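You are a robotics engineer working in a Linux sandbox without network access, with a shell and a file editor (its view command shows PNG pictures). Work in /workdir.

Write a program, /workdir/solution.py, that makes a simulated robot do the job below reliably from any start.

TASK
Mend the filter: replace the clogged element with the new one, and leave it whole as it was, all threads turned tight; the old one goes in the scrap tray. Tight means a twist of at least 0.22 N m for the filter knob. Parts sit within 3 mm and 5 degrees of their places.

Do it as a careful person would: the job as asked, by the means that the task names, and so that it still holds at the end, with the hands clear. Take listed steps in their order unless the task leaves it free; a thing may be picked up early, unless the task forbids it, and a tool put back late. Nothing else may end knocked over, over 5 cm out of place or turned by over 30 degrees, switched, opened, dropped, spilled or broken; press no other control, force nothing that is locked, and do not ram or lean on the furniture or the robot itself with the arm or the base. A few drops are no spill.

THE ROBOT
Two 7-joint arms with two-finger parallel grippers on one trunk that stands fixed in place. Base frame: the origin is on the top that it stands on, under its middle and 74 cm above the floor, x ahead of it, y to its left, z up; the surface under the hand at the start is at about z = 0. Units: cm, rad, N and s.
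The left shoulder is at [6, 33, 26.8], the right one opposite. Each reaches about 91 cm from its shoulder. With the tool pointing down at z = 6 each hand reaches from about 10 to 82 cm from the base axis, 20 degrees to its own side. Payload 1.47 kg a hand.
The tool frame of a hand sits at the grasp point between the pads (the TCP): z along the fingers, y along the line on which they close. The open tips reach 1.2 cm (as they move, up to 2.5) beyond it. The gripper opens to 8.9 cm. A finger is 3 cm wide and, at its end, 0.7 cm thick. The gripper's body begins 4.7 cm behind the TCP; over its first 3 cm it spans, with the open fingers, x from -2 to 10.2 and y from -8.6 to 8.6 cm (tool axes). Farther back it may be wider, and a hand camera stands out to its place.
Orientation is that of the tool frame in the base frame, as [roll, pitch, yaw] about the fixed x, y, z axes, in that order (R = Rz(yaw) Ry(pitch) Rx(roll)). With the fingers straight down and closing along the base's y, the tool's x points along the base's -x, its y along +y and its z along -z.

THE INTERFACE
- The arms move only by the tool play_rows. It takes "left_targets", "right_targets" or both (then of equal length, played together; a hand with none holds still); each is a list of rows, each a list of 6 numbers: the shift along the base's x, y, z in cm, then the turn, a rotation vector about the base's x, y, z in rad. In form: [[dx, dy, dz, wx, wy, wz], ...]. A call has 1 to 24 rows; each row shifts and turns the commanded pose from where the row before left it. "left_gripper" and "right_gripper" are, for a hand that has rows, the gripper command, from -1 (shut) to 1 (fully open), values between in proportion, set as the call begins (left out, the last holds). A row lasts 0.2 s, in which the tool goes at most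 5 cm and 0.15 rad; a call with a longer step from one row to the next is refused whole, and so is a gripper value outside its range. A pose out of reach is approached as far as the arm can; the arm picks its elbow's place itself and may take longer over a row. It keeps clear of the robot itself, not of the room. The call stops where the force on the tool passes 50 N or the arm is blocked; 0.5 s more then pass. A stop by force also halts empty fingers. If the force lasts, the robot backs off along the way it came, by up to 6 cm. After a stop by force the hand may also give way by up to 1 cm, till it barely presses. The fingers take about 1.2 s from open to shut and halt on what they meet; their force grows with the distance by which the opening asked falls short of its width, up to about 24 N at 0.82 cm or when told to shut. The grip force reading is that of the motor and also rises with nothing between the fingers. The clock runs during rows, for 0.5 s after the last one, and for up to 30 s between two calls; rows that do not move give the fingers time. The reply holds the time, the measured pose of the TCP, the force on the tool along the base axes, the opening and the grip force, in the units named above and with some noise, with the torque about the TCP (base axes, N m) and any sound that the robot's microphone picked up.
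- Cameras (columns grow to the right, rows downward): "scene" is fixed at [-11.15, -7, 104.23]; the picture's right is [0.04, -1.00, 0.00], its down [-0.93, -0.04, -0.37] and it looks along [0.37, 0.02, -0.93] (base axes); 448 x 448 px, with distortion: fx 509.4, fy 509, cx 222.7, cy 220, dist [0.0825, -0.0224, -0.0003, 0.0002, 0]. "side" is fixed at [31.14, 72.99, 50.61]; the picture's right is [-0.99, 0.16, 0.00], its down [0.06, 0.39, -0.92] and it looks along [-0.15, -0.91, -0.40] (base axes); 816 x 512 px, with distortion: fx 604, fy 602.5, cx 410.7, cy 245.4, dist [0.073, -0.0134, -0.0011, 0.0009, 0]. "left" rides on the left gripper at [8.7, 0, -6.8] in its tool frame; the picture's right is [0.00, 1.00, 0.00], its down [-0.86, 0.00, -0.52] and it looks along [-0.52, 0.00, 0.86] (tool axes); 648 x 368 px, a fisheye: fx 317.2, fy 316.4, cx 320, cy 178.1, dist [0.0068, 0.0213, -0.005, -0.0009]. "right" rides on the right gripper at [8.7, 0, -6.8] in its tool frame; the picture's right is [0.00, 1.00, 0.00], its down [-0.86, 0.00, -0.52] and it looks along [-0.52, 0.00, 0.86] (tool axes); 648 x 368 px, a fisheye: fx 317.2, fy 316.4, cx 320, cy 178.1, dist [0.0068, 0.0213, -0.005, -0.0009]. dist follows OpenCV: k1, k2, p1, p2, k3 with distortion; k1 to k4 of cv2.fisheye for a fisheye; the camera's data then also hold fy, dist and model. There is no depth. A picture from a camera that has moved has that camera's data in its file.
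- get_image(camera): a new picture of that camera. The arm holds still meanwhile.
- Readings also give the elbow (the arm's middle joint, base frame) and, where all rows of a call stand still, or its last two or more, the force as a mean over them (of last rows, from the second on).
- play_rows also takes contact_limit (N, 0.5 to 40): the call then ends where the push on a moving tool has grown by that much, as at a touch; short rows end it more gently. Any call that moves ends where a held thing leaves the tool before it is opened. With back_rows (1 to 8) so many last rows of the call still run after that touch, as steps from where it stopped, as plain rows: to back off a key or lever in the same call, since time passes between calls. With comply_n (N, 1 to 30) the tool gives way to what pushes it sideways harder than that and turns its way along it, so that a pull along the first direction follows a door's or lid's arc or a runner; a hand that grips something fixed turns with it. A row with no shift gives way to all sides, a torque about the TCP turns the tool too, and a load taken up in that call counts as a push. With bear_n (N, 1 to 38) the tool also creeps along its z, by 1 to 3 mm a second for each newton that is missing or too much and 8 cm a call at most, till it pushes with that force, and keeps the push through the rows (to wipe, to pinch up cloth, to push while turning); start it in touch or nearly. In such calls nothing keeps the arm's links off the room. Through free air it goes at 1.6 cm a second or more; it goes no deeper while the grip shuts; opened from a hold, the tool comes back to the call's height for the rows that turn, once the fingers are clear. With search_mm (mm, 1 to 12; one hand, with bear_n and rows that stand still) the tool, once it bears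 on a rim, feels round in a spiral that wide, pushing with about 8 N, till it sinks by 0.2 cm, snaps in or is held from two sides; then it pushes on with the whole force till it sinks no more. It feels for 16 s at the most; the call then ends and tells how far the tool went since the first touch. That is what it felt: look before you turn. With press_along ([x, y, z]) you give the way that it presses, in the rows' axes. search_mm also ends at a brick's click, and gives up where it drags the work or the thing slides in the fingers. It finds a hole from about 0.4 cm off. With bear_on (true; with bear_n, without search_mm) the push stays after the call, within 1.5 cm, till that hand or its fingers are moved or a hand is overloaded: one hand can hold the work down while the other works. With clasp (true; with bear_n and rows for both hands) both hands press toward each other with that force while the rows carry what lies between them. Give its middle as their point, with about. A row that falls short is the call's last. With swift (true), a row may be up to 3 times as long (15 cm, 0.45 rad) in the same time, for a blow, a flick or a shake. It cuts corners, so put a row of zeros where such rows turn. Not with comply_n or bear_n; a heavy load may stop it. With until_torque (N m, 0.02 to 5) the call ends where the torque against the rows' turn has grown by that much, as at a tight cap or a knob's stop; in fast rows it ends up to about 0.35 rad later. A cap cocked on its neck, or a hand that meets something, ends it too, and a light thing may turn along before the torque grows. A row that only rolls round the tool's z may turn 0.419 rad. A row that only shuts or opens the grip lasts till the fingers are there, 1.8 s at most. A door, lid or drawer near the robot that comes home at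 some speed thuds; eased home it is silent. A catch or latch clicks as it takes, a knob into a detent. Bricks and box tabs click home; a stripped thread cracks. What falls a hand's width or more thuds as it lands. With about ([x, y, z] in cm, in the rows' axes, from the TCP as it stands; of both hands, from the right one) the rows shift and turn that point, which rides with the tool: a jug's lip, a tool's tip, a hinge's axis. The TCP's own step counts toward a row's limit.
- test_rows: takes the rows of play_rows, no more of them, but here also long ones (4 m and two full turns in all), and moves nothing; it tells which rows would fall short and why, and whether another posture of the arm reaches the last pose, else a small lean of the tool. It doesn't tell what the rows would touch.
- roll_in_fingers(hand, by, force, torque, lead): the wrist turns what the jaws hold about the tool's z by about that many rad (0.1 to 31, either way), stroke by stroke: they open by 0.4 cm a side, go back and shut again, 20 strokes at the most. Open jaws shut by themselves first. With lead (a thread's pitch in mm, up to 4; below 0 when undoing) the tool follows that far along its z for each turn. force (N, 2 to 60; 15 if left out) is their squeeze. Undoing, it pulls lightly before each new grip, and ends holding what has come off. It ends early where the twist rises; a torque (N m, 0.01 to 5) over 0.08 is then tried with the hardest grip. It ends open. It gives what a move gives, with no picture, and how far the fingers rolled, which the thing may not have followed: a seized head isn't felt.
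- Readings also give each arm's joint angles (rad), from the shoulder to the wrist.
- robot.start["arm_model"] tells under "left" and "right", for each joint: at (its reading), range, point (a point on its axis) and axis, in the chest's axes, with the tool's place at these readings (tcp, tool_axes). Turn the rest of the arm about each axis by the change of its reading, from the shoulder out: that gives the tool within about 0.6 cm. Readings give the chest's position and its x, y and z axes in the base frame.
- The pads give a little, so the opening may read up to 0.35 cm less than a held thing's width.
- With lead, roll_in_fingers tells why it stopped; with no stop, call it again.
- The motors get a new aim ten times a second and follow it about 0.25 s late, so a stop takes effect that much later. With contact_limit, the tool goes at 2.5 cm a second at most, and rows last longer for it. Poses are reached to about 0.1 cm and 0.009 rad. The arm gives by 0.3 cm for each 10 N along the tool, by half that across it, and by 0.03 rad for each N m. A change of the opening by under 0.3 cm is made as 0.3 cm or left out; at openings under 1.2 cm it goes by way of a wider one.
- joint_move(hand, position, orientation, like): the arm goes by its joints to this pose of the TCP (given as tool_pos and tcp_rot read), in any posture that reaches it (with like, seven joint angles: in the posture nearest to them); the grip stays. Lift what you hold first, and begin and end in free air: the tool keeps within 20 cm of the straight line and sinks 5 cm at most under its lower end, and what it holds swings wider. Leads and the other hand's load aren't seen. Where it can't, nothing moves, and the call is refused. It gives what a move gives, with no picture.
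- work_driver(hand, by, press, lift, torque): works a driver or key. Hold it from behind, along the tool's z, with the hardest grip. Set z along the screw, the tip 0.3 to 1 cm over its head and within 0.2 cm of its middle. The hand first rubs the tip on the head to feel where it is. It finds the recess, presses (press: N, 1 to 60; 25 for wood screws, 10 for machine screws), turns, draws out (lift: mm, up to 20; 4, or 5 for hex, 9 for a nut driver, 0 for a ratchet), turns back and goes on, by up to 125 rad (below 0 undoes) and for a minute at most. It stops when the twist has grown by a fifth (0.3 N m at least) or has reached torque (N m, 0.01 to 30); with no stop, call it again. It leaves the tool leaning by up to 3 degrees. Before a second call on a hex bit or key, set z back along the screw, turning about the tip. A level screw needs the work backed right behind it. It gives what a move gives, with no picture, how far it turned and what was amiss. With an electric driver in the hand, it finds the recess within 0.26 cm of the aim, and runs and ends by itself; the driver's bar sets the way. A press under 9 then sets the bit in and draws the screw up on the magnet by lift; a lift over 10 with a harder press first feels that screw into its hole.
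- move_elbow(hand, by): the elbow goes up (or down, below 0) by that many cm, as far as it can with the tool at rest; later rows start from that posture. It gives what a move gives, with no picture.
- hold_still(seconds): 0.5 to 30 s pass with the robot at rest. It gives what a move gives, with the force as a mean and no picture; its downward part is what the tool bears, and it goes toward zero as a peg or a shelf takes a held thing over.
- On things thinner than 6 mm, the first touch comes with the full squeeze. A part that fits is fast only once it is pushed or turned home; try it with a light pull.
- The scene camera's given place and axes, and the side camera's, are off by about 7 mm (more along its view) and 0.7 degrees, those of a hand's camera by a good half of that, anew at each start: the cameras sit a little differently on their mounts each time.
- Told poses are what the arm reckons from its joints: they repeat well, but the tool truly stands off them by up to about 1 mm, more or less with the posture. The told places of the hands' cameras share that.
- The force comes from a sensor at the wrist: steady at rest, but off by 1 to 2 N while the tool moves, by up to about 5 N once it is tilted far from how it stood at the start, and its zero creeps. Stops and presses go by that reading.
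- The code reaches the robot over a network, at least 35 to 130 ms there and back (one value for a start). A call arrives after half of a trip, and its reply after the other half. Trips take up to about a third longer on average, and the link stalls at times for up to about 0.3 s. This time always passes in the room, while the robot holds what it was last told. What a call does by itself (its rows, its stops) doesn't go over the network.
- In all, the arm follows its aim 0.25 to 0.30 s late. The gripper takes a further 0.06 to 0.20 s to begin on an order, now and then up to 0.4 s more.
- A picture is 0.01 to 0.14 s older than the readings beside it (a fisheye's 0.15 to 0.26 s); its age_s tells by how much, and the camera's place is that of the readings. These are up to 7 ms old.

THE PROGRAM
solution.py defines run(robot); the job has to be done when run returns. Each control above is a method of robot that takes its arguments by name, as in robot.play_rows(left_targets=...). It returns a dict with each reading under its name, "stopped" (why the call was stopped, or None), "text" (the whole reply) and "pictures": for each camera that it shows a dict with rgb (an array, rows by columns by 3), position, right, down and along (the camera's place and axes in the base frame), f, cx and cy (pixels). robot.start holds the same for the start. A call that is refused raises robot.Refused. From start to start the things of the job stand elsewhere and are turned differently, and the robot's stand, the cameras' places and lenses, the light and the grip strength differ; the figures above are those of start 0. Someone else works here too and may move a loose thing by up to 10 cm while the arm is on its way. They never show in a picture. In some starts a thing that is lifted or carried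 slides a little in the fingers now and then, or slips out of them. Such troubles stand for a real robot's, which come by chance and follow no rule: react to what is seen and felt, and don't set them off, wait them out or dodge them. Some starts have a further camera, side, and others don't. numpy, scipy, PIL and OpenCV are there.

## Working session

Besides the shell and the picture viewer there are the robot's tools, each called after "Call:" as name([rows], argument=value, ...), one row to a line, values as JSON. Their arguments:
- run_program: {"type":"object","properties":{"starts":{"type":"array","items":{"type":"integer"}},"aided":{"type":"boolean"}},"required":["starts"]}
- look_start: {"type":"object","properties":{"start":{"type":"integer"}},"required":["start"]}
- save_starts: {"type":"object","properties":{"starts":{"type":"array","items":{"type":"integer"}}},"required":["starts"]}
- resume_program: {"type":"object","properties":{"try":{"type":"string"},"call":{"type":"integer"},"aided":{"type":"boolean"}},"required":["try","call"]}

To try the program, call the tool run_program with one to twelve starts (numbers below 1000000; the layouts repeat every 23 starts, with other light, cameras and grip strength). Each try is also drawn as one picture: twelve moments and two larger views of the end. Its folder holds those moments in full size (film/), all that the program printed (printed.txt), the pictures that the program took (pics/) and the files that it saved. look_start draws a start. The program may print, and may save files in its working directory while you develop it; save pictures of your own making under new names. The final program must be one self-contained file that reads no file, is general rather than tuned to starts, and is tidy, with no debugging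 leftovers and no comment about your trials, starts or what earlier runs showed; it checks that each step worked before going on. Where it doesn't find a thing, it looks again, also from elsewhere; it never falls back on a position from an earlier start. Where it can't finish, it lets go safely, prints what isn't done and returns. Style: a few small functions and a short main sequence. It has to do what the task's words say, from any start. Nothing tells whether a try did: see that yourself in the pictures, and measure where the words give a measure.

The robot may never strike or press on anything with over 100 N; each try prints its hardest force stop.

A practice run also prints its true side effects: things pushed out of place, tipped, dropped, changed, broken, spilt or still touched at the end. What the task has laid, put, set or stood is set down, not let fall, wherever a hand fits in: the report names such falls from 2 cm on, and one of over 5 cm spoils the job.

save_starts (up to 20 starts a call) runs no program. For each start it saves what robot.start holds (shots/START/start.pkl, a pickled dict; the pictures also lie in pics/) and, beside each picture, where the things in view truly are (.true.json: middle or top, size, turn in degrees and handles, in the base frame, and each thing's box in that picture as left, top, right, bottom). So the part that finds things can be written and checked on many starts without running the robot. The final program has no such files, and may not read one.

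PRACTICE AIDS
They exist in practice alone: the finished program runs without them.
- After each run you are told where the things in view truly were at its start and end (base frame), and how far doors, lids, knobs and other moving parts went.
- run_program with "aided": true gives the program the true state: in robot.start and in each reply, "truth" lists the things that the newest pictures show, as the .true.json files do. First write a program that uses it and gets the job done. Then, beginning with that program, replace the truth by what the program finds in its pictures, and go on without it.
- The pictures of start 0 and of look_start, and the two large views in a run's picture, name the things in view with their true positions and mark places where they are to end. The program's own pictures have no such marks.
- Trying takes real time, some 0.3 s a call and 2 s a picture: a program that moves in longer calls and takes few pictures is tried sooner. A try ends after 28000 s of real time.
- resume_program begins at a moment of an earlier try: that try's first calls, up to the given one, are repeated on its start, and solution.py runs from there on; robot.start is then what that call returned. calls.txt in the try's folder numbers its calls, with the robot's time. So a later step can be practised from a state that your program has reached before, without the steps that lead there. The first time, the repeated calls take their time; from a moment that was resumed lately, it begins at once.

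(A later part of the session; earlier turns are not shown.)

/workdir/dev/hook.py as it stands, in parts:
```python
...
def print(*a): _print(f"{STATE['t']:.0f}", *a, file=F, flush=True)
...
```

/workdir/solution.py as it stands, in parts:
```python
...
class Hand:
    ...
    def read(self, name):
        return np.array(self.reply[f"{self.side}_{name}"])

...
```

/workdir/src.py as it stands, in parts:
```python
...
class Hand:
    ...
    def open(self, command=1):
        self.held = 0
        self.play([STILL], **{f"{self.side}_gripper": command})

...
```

View /workdir/v/ends.png

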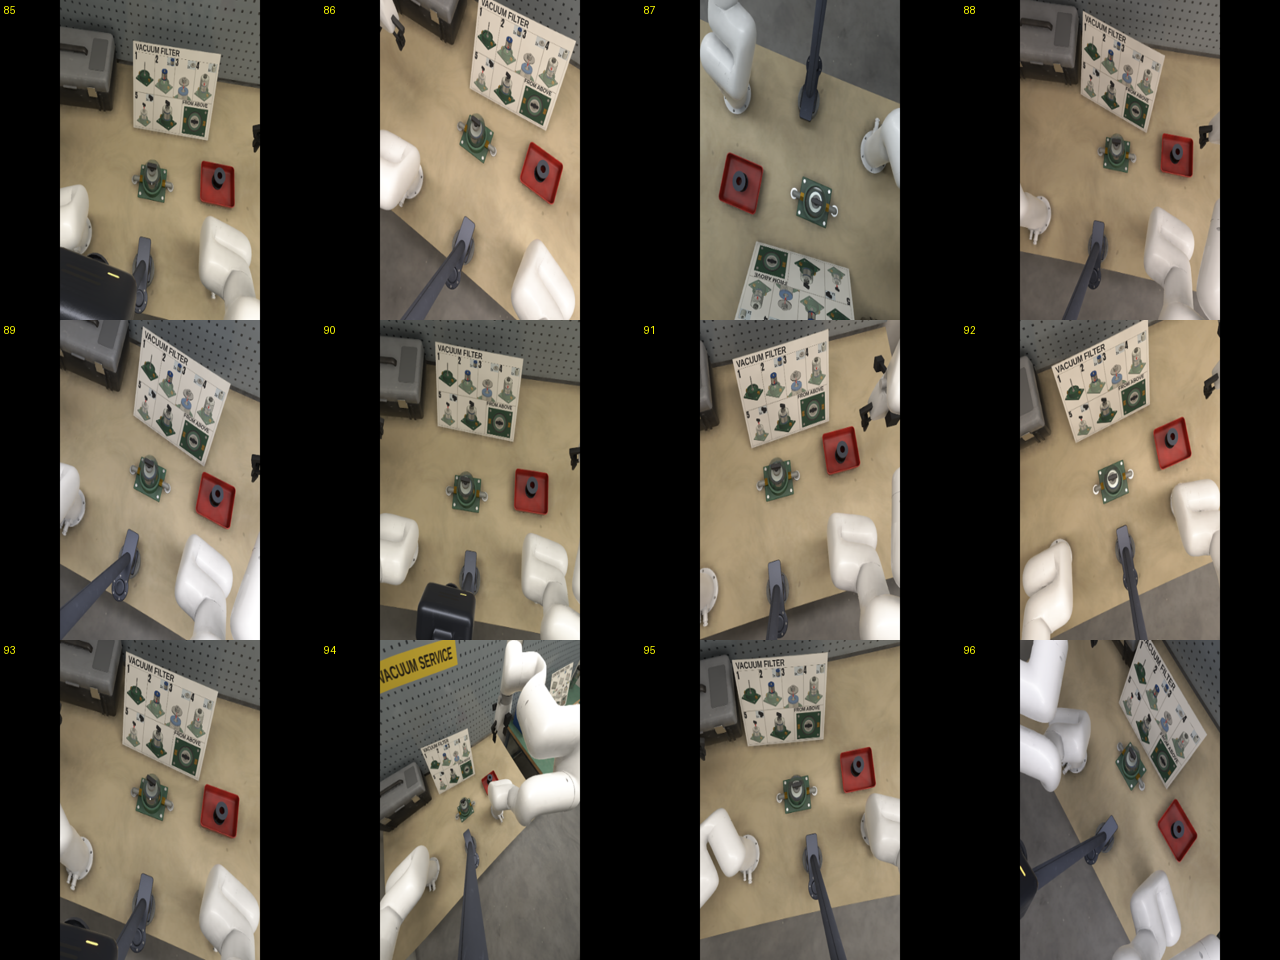

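```bash
cd /workdir && python - <<'E'
from PIL import Image, ImageDraw
P=[(87,[373,375,401]),(90,[296,299,325]),(92,[306,309,336]),(95,[390,392,447])]
W,H=432,245
sheet=Image.new('RGB',(3*W,4*H))
for r,(s,ns) in enumerate(P):
    for c,n in enumerate(ns):
        im=Image.open(f'runs/051_start{s}/pics/{n}_left.png').convert('RGB').resize((W,H))
        ImageDraw.Draw(im).text((4,4),f'{s} {n}',fill='yellow'); sheet.paste(im,(c*W,r*H))
sheet.save('v/pairs.png')
E
```

```text
(no output)
```

View /workdir/v/pairs.png

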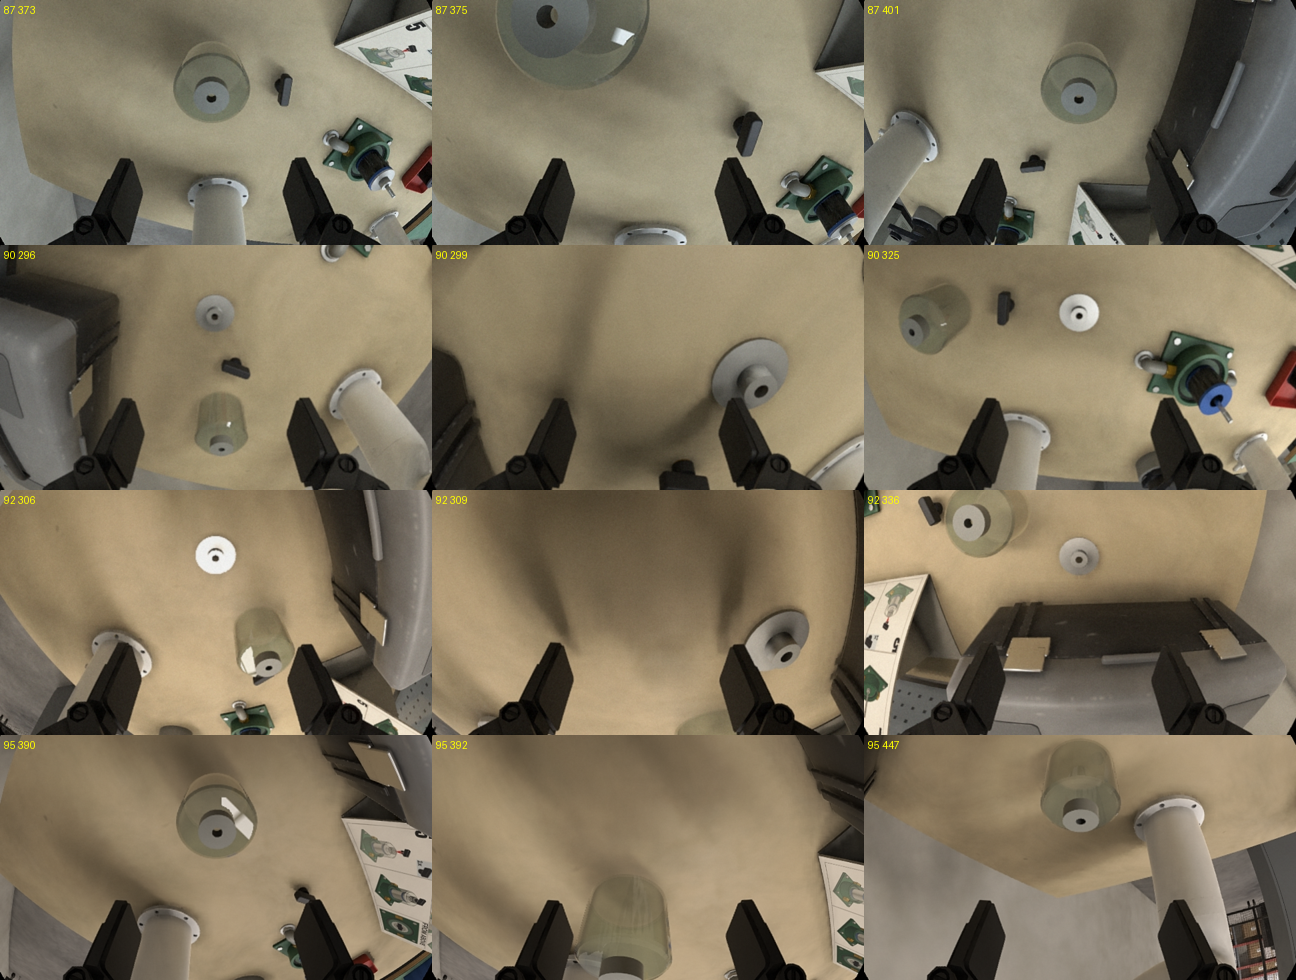

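Call:
run_program(starts=[97,98,99,100,101,102,103,104,105,106,107])

```text
start 97: the program ran to its end; ended at 761 s after 437 calls; force stops 0; side effects: none; picture: runs/052_start97/film.png
truly, at the start (base frame, cm): new element middle [35.3, 24.1, 2.8], turned 45.0 degrees; hold-down plate middle [27.3, 5.0, 9.7], turned -90.0 degrees; filter hood middle [27.3, 5.0, 7.9], turned -90.0 degrees; filter knob middle [27.3, 5.0, 14.0], turned -90.0 degrees; clogged element middle [27.3, 5.0, 6.2], turned -90.0 degrees; tray top [30.8, -28.0, 0.4], turned -90.0 degrees; leaflet middle [57.1, -2.2, 13.3], turned -87.0 degrees; scrap tray middle [30.8, -28.0, 1.8], turned -90.0 degrees
truly, at the end (base frame, cm): new element middle [27.3, 5.0, 6.2], turned -11.0 degrees; hold-down plate middle [27.2, 5.0, 9.7], turned -89.0 degrees; filter hood middle [27.2, 4.9, 7.9], turned -79.0 degrees; filter knob middle [27.3, 5.0, 13.9], turned 91.0 degrees; clogged element middle [32.2, -28.0, 3.2], turned -135.0 degrees; tray top [30.8, -28.0, 0.4], turned -90.0 degrees; tool box lid middle [60.2, 52.0, 16.7], turned to -0.0 degrees (shut 0.0, open 105.0); scrap tray middle [30.8, -28.0, 1.8], turned -90.0 degrees; tool box middle [60.3, 52.0, 6.2], turned -87.0 degrees
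truly, parts that move: tool box lid turns from 0 (shut) to 105 (open) degrees: -0 at the start, -0 to -0 on the way, -0 at the end
The knob bears a twist of 0.39 N m.

start 98: the program ran to its end; ended at 734 s after 422 calls; force stops 0; side effects: none; picture: runs/052_start98/film.png
truly, at the start (base frame, cm): new element middle [30.2, 38.0, 2.8], turned -160.0 degrees; hold-down plate middle [27.3, 10.0, 9.7], turned -90.0 degrees; filter hood middle [27.3, 10.0, 7.9], turned -90.0 degrees; filter knob middle [27.3, 10.0, 14.0], turned -90.0 degrees; clogged element middle [27.3, 10.0, 6.2], turned -90.0 degrees; tray top [30.8, -23.0, 0.4], turned -90.0 degrees; leaflet middle [53.7, 2.3, 13.3], turned -77.0 degrees; scrap tray middle [30.8, -23.0, 1.8], turned -90.0 degrees; tool box lid middle [60.2, 57.0, 16.7], turned to -0.0 degrees (shut 0.0, open 105.0)
truly, at the end (base frame, cm): new element middle [27.3, 10.0, 6.2], turned -138.0 degrees; hold-down plate middle [27.3, 10.1, 9.7], turned -112.0 degrees; filter hood middle [27.3, 10.0, 7.9], turned 169.0 degrees; filter knob middle [27.3, 10.0, 13.9], turned -89.0 degrees; clogged element middle [30.1, -23.0, 3.2], turned -135.0 degrees; tray top [30.8, -23.0, 0.4], turned -90.0 degrees; tool box lid middle [60.2, 57.0, 16.7], turned to -0.0 degrees (shut 0.0, open 105.0); scrap tray middle [30.8, -23.0, 1.8], turned -90.0 degrees; tool box middle [60.3, 57.0, 6.2], turned -87.0 degrees
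truly, parts that move: tool box lid turns from 0 (shut) to 105 (open) degrees: -0 at the start, -0 to -0 on the way, -0 at the end
The knob bears a twist of 0.47 N m.

start 99: the program ran to its end; ended at 854 s after 472 calls; force stops 0; side effects: none; picture: runs/052_start99/film.png
truly, at the start (base frame, cm): new element middle [28.4, 35.0, 2.8], turned -42.0 degrees; hold-down plate middle [22.3, 0.0, 9.7], turned -90.0 degrees; filter hood middle [22.3, 0.0, 7.9], turned -90.0 degrees; filter knob middle [22.3, 0.0, 14.0], turned -90.0 degrees; clogged element middle [22.3, 0.0, 6.2], turned -90.0 degrees; tray top [25.8, -33.0, 0.4], turned -90.0 degrees; leaflet middle [51.3, -3.0, 13.3], turned -83.0 degrees; tool box lid middle [55.2, 47.0, 16.7], turned to -0.0 degrees (shut 0.0, open 105.0)
truly, at the end (base frame, cm): new element middle [22.2, 0.0, 6.2], turned -76.0 degrees; hold-down plate middle [22.4, 0.1, 9.7], turned -90.0 degrees; filter hood middle [22.3, 0.0, 7.9], turned -101.0 degrees; filter knob middle [22.3, 0.0, 13.9], turned 90.0 degrees; clogged element middle [28.1, -33.1, 3.2], turned -157.0 degrees; tray top [25.8, -33.0, 0.4], turned -90.0 degrees; tool box lid middle [55.2, 47.0, 16.7], turned to -0.0 degrees (shut 0.0, open 105.0); scrap tray middle [25.8, -33.0, 1.8], turned -90.0 degrees; tool box middle [55.3, 47.0, 6.2], turned -87.0 degrees
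truly, parts that move: tool box lid turns from 0 (shut) to 105 (open) degrees: -0 at the start, -0 to -0 on the way, -0 at the end
The knob bears a twist of 0.39 N m.

start 100: the program ran to its end; ended at 812 s after 435 calls; force stops 0; side effects: none; picture: runs/052_start100/film.png
truly, at the start (base frame, cm): new element middle [30.9, 16.2, 2.8], turned 154.0 degrees; hold-down plate middle [22.3, 0.0, 9.7], turned -90.0 degrees; filter hood middle [22.3, 0.0, 7.9], turned -90.0 degrees; filter knob middle [22.3, 0.0, 14.0], turned -90.0 degrees; clogged element middle [22.3, 0.0, 6.2], turned -90.0 degrees; tray top [25.8, -33.0, 0.4], turned -90.0 degrees; leaflet middle [52.4, -2.7, 13.3], turned -96.0 degrees; scrap tray middle [25.8, -33.0, 1.8], turned -90.0 degrees
truly, at the end (base frame, cm): new element middle [22.3, 0.0, 6.2], turned 142.0 degrees; hold-down plate middle [22.3, 0.0, 9.7], turned -101.0 degrees; filter hood middle [22.3, 0.1, 7.9], turned -89.0 degrees; filter knob middle [22.3, 0.0, 13.9], turned 90.0 degrees; clogged element middle [28.0, -33.1, 3.2], turned -158.0 degrees; tray top [25.8, -33.0, 0.4], turned -90.0 degrees; tool box lid middle [55.2, 47.0, 16.7], turned to -0.0 degrees (shut 0.0, open 105.0); scrap tray middle [25.8, -33.0, 1.8], turned -90.0 degrees; tool box middle [55.3, 47.0, 6.2], turned -87.0 degrees
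truly, parts that move: tool box lid turns from 0 (shut) to 105 (open) degrees: -0 at the start, -0 to -0 on the way, -0 at the end
The knob bears a twist of 0.41 N m.

start 101: the program ran to its end; ended at 716 s after 432 calls; force stops 0; side effects: none; picture: runs/052_start101/film.png
truly, at the start (base frame, cm): new element middle [41.7, 30.3, 2.8], turned -121.0 degrees; hold-down plate middle [32.3, 0.0, 9.7], turned -90.0 degrees; filter hood middle [32.3, 0.0, 7.9], turned -90.0 degrees; filter knob middle [32.3, 0.0, 14.0], turned -90.0 degrees; clogged element middle [32.3, 0.0, 6.2], turned -90.0 degrees; tray top [35.8, -33.0, 0.4], turned -90.0 degrees; leaflet middle [58.9, -2.1, 13.3], turned -93.0 degrees; scrap tray middle [35.8, -33.0, 1.8], turned -90.0 degrees
truly, at the end (base frame, cm): new element middle [32.3, 0.0, 6.2], turned 127.0 degrees; hold-down plate middle [32.3, -0.1, 9.7], turned -100.0 degrees; filter hood middle [32.3, 0.0, 7.9], turned -100.0 degrees; filter knob middle [32.3, 0.0, 13.9], turned 90.0 degrees; clogged element middle [35.5, -33.0, 3.2], turned -146.0 degrees; tray top [35.8, -33.0, 0.4], turned -90.0 degrees; scrap tray middle [35.8, -33.0, 1.8], turned -90.0 degrees; tool box lid middle [65.2, 47.0, 16.7], turned to -0.0 degrees (shut 0.0, open 105.0)
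truly, parts that move: tool box lid turns from 0 (shut) to 105 (open) degrees: -0 at the start, -0 to -0 on the way, -0 at the end
The knob bears a twist of 0.42 N m.

start 102: the program ran to its end; ended at 762 s after 462 calls; force stops 0; side effects: none; picture: runs/052_start102/film.png
truly, at the start (base frame, cm): new element middle [14.9, 10.6, 2.8], turned -162.0 degrees; hold-down plate middle [27.3, 0.0, 9.7], turned -90.0 degrees; filter hood middle [27.3, 0.0, 7.9], turned -90.0 degrees; filter knob middle [27.3, 0.0, 14.0], turned -90.0 degrees; clogged element middle [27.3, 0.0, 6.2], turned -90.0 degrees; tray top [30.8, -33.0, 0.4], turned -90.0 degrees; leaflet middle [57.5, -3.9, 13.3], turned -84.0 degrees; scrap tray middle [30.8, -33.0, 1.8], turned -90.0 degrees
truly, at the end (base frame, cm): new element middle [27.3, 0.0, 6.2], turned -129.0 degrees; hold-down plate middle [27.2, 0.1, 9.7], turned -79.0 degrees; filter hood middle [27.4, 0.0, 7.9], turned 0.0 degrees; filter knob middle [27.3, 0.0, 13.9], turned 91.0 degrees; clogged element middle [31.5, -33.0, 3.2], turned -146.0 degrees; tray top [30.8, -33.0, 0.4], turned -90.0 degrees; scrap tray middle [30.8, -33.0, 1.8], turned -90.0 degrees; tool box lid middle [60.2, 47.0, 16.7], turned to -0.0 degrees (shut 0.0, open 105.0); tool box middle [60.3, 47.0, 6.2], turned -87.0 degrees
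truly, parts that move: tool box lid turns from 0 (shut) to 105 (open) degrees: -0 at the start, -0 to -0 on the way, -0 at the end
The hood: it slipped out of the fingers.
The knob bears a twist of 0.42 N m.

start 103: the program ran to its end; ended at 739 s after 442 calls; force stops 0; side effects: none; picture: runs/052_start103/film.png
truly, at the start (base frame, cm): new element middle [28.6, 23.4, 2.8], turned 95.0 degrees; hold-down plate middle [27.3, 5.0, 9.7], turned -90.0 degrees; filter hood middle [27.3, 5.0, 7.9], turned -90.0 degrees; filter knob middle [27.3, 5.0, 14.0], turned -90.0 degrees; clogged element middle [27.3, 5.0, 6.2], turned -90.0 degrees; tray top [30.8, -28.0, 0.4], turned -90.0 degrees; leaflet middle [53.1, 5.7, 13.3], turned -99.0 degrees; scrap tray middle [30.8, -28.0, 1.8], turned -90.0 degrees
truly, at the end (base frame, cm): new element middle [27.3, 5.0, 6.2], turned 61.0 degrees; hold-down plate middle [27.3, 4.9, 9.7], turned -88.0 degrees; filter hood middle [27.3, 5.0, 7.9], turned -100.0 degrees; filter knob middle [27.3, 5.0, 13.9], turned 88.0 degrees; clogged element middle [32.0, -28.0, 3.2], turned -134.0 degrees; tray top [30.8, -28.0, 0.4], turned -90.0 degrees; tool box lid middle [60.2, 52.0, 16.7], turned to -0.0 degrees (shut 0.0, open 105.0); scrap tray middle [30.8, -28.0, 1.8], turned -90.0 degrees; tool box middle [60.3, 52.0, 6.2], turned -87.0 degrees
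truly, parts that move: tool box lid turns from 0 (shut) to 105 (open) degrees: -0 at the start, -0 to -0 on the way, -0 at the end
The knob bears a twist of 0.42 N m.

start 104: the program ran to its end; ended at 760 s after 473 calls; force stops 0; side effects: none; picture: runs/052_start104/film.png
truly, at the start (base frame, cm): new element middle [28.8, 34.6, 2.8], turned -166.0 degrees; hold-down plate middle [27.3, 5.0, 9.7], turned -90.0 degrees; filter hood middle [27.3, 5.0, 7.9], turned -90.0 degrees; filter knob middle [27.3, 5.0, 14.0], turned -90.0 degrees; clogged element middle [27.3, 5.0, 6.2], turned -90.0 degrees; tray top [30.8, -28.0, 0.4], turned -90.0 degrees; leaflet middle [57.7, -3.1, 13.3], turned -102.0 degrees; scrap tray middle [30.8, -28.0, 1.8], turned -90.0 degrees
truly, at the end (base frame, cm): new element middle [27.3, 5.0, 6.2], turned 169.0 degrees; hold-down plate middle [27.3, 5.0, 9.7], turned -100.0 degrees; filter hood middle [27.3, 5.0, 7.9], turned -89.0 degrees; filter knob middle [27.3, 5.0, 13.9], turned 88.0 degrees; clogged element middle [32.0, -28.0, 3.2], turned -146.0 degrees; tool box lid middle [60.2, 52.0, 16.7], turned to -0.0 degrees (shut 0.0, open 105.0); scrap tray middle [30.8, -28.0, 1.8], turned -90.0 degrees; tool box middle [60.3, 52.0, 6.2], turned -87.0 degrees
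truly, parts that move: tool box lid turns from 0 (shut) to 105 (open) degrees: -0 at the start, -0 to -0 on the way, -0 at the end
The new element: it is no longer where it was.
The knob bears a twist of 0.45 N m.

start 105: the program ran to its end; ended at 786 s after 467 calls; force stops 0; side effects: none; picture: runs/052_start105/film.png
truly, at the start (base frame, cm): new element middle [15.3, 18.6, 2.8], turned 5.0 degrees; hold-down plate middle [22.3, 5.0, 9.7], turned -90.0 degrees; filter hood middle [22.3, 5.0, 7.9], turned -90.0 degrees; filter knob middle [22.3, 5.0, 14.0], turned -90.0 degrees; clogged element middle [22.3, 5.0, 6.2], turned -90.0 degrees; tray top [25.8, -28.0, 0.4], turned -90.0 degrees; scrap tray middle [25.8, -28.0, 1.8], turned -90.0 degrees; leaflet middle [46.2, 5.2, 13.3], turned -108.0 degrees
truly, at the end (base frame, cm): new element middle [22.3, 5.0, 6.2], turned -28.0 degrees; hold-down plate middle [22.3, 4.9, 9.7], turned -90.0 degrees; filter hood middle [22.3, 5.0, 7.9], turned 158.0 degrees; filter knob middle [22.3, 5.0, 13.9], turned 88.0 degrees; clogged element middle [27.9, -28.0, 3.2], turned -146.0 degrees; tray top [25.8, -28.0, 0.4], turned -90.0 degrees; tool box lid middle [55.2, 52.0, 16.7], turned to -0.0 degrees (shut 0.0, open 105.0); scrap tray middle [25.8, -28.0, 1.8], turned -90.0 degrees; tool box middle [55.3, 52.0, 6.2], turned -87.0 degrees
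truly, parts that move: tool box lid turns from 0 (shut) to 105 (open) degrees: -0 at the start, -0 to -0 on the way, -0 at the end
The hood: it is no longer where it was.
The knob bears a twist of 0.45 N m.

start 106: the program ran to its end; ended at 781 s after 468 calls; force stops 0; side effects: none; picture: runs/052_start106/film.png
truly, at the start (base frame, cm): new element middle [26.8, 40.0, 2.8], turned -73.0 degrees; hold-down plate middle [27.3, 5.0, 9.7], turned -90.0 degrees; filter hood middle [27.3, 5.0, 7.9], turned -90.0 degrees; filter knob middle [27.3, 5.0, 14.0], turned -90.0 degrees; clogged element middle [27.3, 5.0, 6.2], turned -90.0 degrees; tray top [30.8, -28.0, 0.4], turned -90.0 degrees; leaflet middle [56.8, 5.3, 13.3], turned -102.0 degrees; tool box lid middle [60.2, 52.0, 16.7], turned to -0.0 degrees (shut 0.0, open 105.0); scrap tray middle [30.8, -28.0, 1.8], turned -90.0 degrees
truly, at the end (base frame, cm): new element middle [27.3, 5.0, 6.2], turned -118.0 degrees; hold-down plate middle [27.3, 5.1, 9.7], turned 11.0 degrees; filter hood middle [27.3, 5.0, 7.9], turned -100.0 degrees; filter knob middle [27.3, 5.0, 13.9], turned 92.0 degrees; clogged element middle [31.5, -28.0, 3.2], turned -135.0 degrees; tray top [30.8, -28.0, 0.4], turned -90.0 degrees; tool box lid middle [60.2, 52.0, 16.7], turned to -0.0 degrees (shut 0.0, open 105.0); scrap tray middle [30.8, -28.0, 1.8], turned -90.0 degrees; tool box middle [60.3, 52.0, 6.2], turned -87.0 degrees
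truly, parts that move: tool box lid turns from 0 (shut) to 105 (open) degrees: -0 at the start, -0 to -0 on the way, -0 at the end
The plate: it is no longer where it was.
The knob bears a twist of 0.39 N m.

start 107: the program ran to its end; ended at 723 s after 403 calls; force stops 0; side effects: none; picture: runs/052_start107/film.png
truly, at the start (base frame, cm): new element middle [43.4, 23.4, 2.8], turned 27.0 degrees; hold-down plate middle [27.3, 5.0, 9.7], turned -90.0 degrees; filter hood middle [27.3, 5.0, 7.9], turned -90.0 degrees; filter knob middle [27.3, 5.0, 14.0], turned -90.0 degrees; clogged element middle [27.3, 5.0, 6.2], turned -90.0 degrees; tray top [30.8, -28.0, 0.4], turned -90.0 degrees; leaflet middle [59.5, 2.2, 13.3], turned -91.0 degrees; scrap tray middle [30.8, -28.0, 1.8], turned -90.0 degrees
truly, at the end (base frame, cm): new element middle [27.3, 5.0, 6.2], turned 151.0 degrees; hold-down plate middle [27.3, 5.0, 9.7], turned -87.0 degrees; filter hood middle [27.3, 5.0, 7.9], turned -89.0 degrees; filter knob middle [27.3, 5.0, 13.9], turned 88.0 degrees; clogged element middle [32.0, -27.5, 3.2], turned -134.0 degrees; tray top [30.8, -28.0, 0.4], turned -90.0 degrees; tool box lid middle [60.2, 52.0, 16.7], turned to -0.0 degrees (shut 0.0, open 105.0); scrap tray middle [30.8, -28.0, 1.8], turned -90.0 degrees; tool box middle [60.3, 52.0, 6.2], turned -87.0 degrees
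truly, parts that move: tool box lid turns from 0 (shut) to 105 (open) degrees: -0 at the start, -0 to -0 on the way, -0 at the end
The knob bears a twist of 0.42 N m.
```

```bash
cd /workdir && cmp solution.py runs/052_start107/solution.py && cmp solution.py runs/051_start85/solution.py && echo same file; grep -n "open(\|pickle\|truth\|#" solution.py | grep -v "hand.open\|self.open\|def open" | cut -c1-130; cat runs/05[12]_*/printed.txt | sed 's/of 0\.[0-9]* N m/of X/' | sort | uniq -c; grep -l slipped runs/05[12]_*/printed.txt | wc -l; grep -l "no longer" runs/05[12]_*/printed.txt | wc -l; python - <<'E'
from PIL import Image, ImageDraw
import glob
W=320
sheet=Image.new('RGB',(4*W,3*W))
for i,s in enumerate(range(97,108)):
    im=Image.open(sorted(glob.glob(f'runs/052_start{s}/film/*'))[-1]).convert('RGB').resize((W,W))
    ImageDraw.Draw(im).text((4,4),str(s),fill='yellow')
    sheet.paste(im,(i%4*W,i//4*W))
sheet.save('v/ends2.png')
E
```

```text
same file
22:TIGHT = 0.38             # N m at the knob, well over the 0.22 asked for
23:LEAD = 0.125 / (2 * pi)  # of the knob's thread, per rad
24:STROKES = 11             # half turns from the thread's bite to tight
25:BITE = -0.26             # a wing that bites at this angle ends as it stood
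26:ROD = 13.3               # z of the top of the filter's rod
27:HOVER = 21               # TCP height that clears all but the leaflet
28:TIPS = 2.3               # the half open fingers' reach beyond the TCP
31:OFFSETS = [(0, 0, 0, 0, 0), (-3, -8, 0, -0.5, 0), (5, 6, 0, 0.5, 0)]  # of one round of lookouts from the next
33:LEAN = 0.5               # at which the camera still clears the table
34:STEEP = 1.05             # a lean at which the wrist still clears it
53:# ---- Shapes ----
75:    patch: tuple  # of that colour: its radius, and its height above the foot
76:    solids: list  # convex pieces, as points
77:    rims: list    # (radius, z) of the circles on its upper faces and, at z = 0, on its foot
78:    rests: list   # (tilt, roll) in which it can lie when it does not stand
79:    sides: int    # from which it can be gripped when it lies
80:    width: float  # between the fingers
81:    grasp: float  # TCP above its foot when it stands
82:    waist: float  # where along its axis it is gripped when it lies
83:    seat: float   # z of its foot in the filter
84:    ledge: float  # above its foot, where half open fingers bear on it
100:# Fingers, linkage, camera and wrist, in the tool frame.
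170:    futile = (askew > 0.65) & (tilt < 2)  # it would fall back
174:        askew += 5 * (leans * np.cos(turns) < 0)  # the gripper would meet its shoulder
179:# ---- Seeing ----
353:# ---- Moving ----
364:        self.held, self.load = 0, None  # what it holds: its width, and its points in the tool frame
519:# ---- The knob's thread ----
568:# ---- The job ----
573:        self.clear = 0                # how often the first views saw the table through each cell of each level
574:        self.poses = {}               # of the parts whose places are known
575:        self.sought = []              # poses at which the present part was sought since it was last held
576:        self.tried = []               # hand poses chosen for the present part that have not worked
577:        self.axis = self.wing = None  # the filter's, and the yaw of its knob
578:        self.tray = None              # its middle
883:        self.clear[:, footprint(NEW, self.poses[NEW], 0.7)] = 2  # its place will be free
      3 The hood: it is no longer where it was.
      3 The hood: it slipped out of the fingers.
     23 The knob bears a twist of X.
      1 The knob: it slipped out of the fingers.
      1 The knob: something is in the way.
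      2 The new element: it is no longer where it was.
      2 The new element: it slipped out of the fingers.
      3 The plate: it is no longer where it was.
      1 The plate: it slipped out of the fingers.
5
8
```

View /workdir/v/ends2.png

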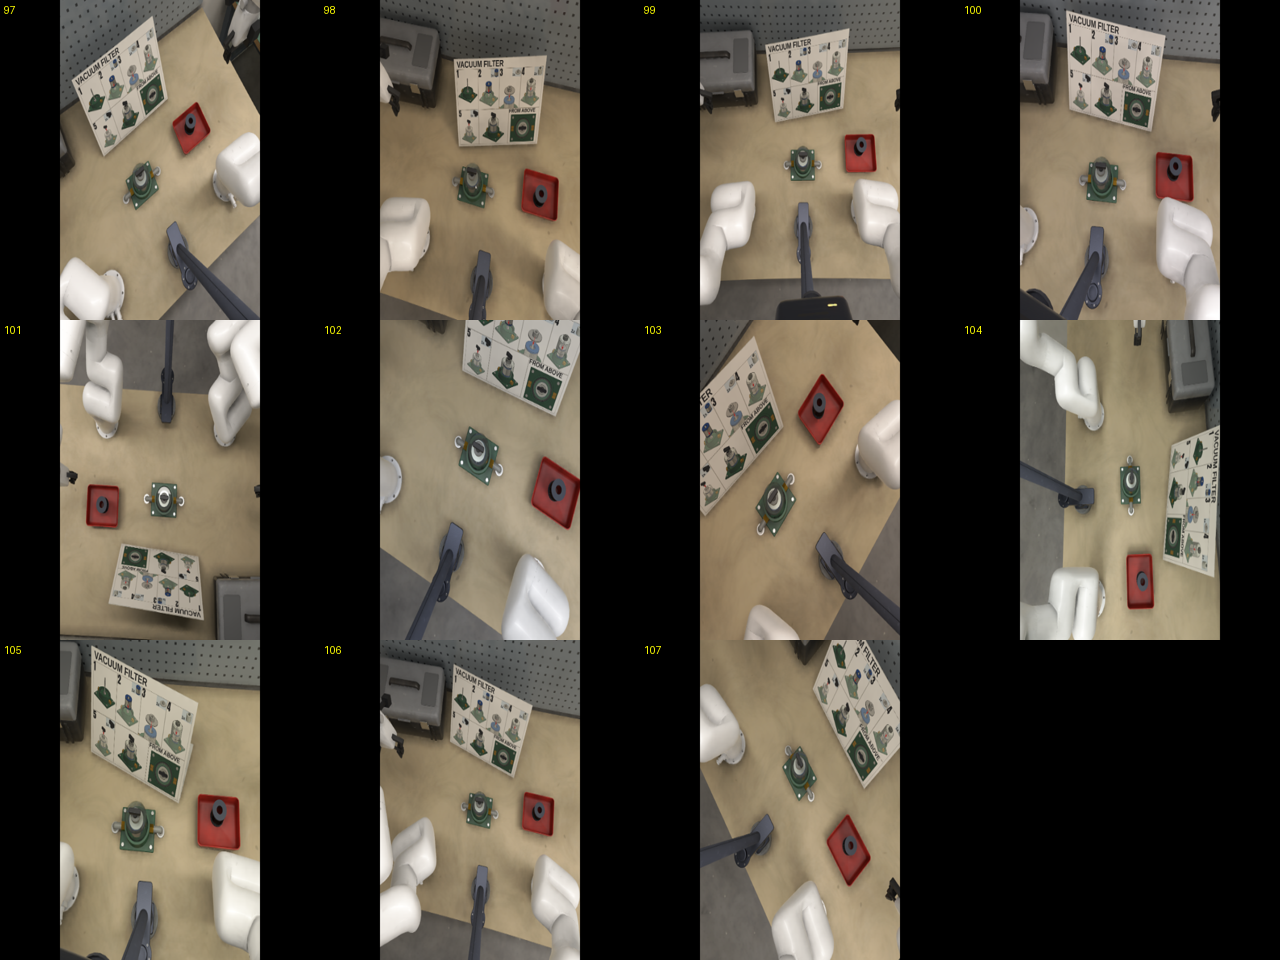

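```bash
cd /workdir && cmp solution.py dev/src_v13.py && echo same && python3 -c "import ast;ast.parse(open('solution.py').read());print('parses')" && wc -l solution.py && grep -nE "open\(|truth|pickle|imwrite|np\.load|np\.save" solution.py | head
```

```text
same
parses
904 solution.py
470:    def open(self, command=1):
476:        self.open()
478:        self.open(0)
492:        self.open()
536:    hand.open()
679:        hand.open(-1)
```

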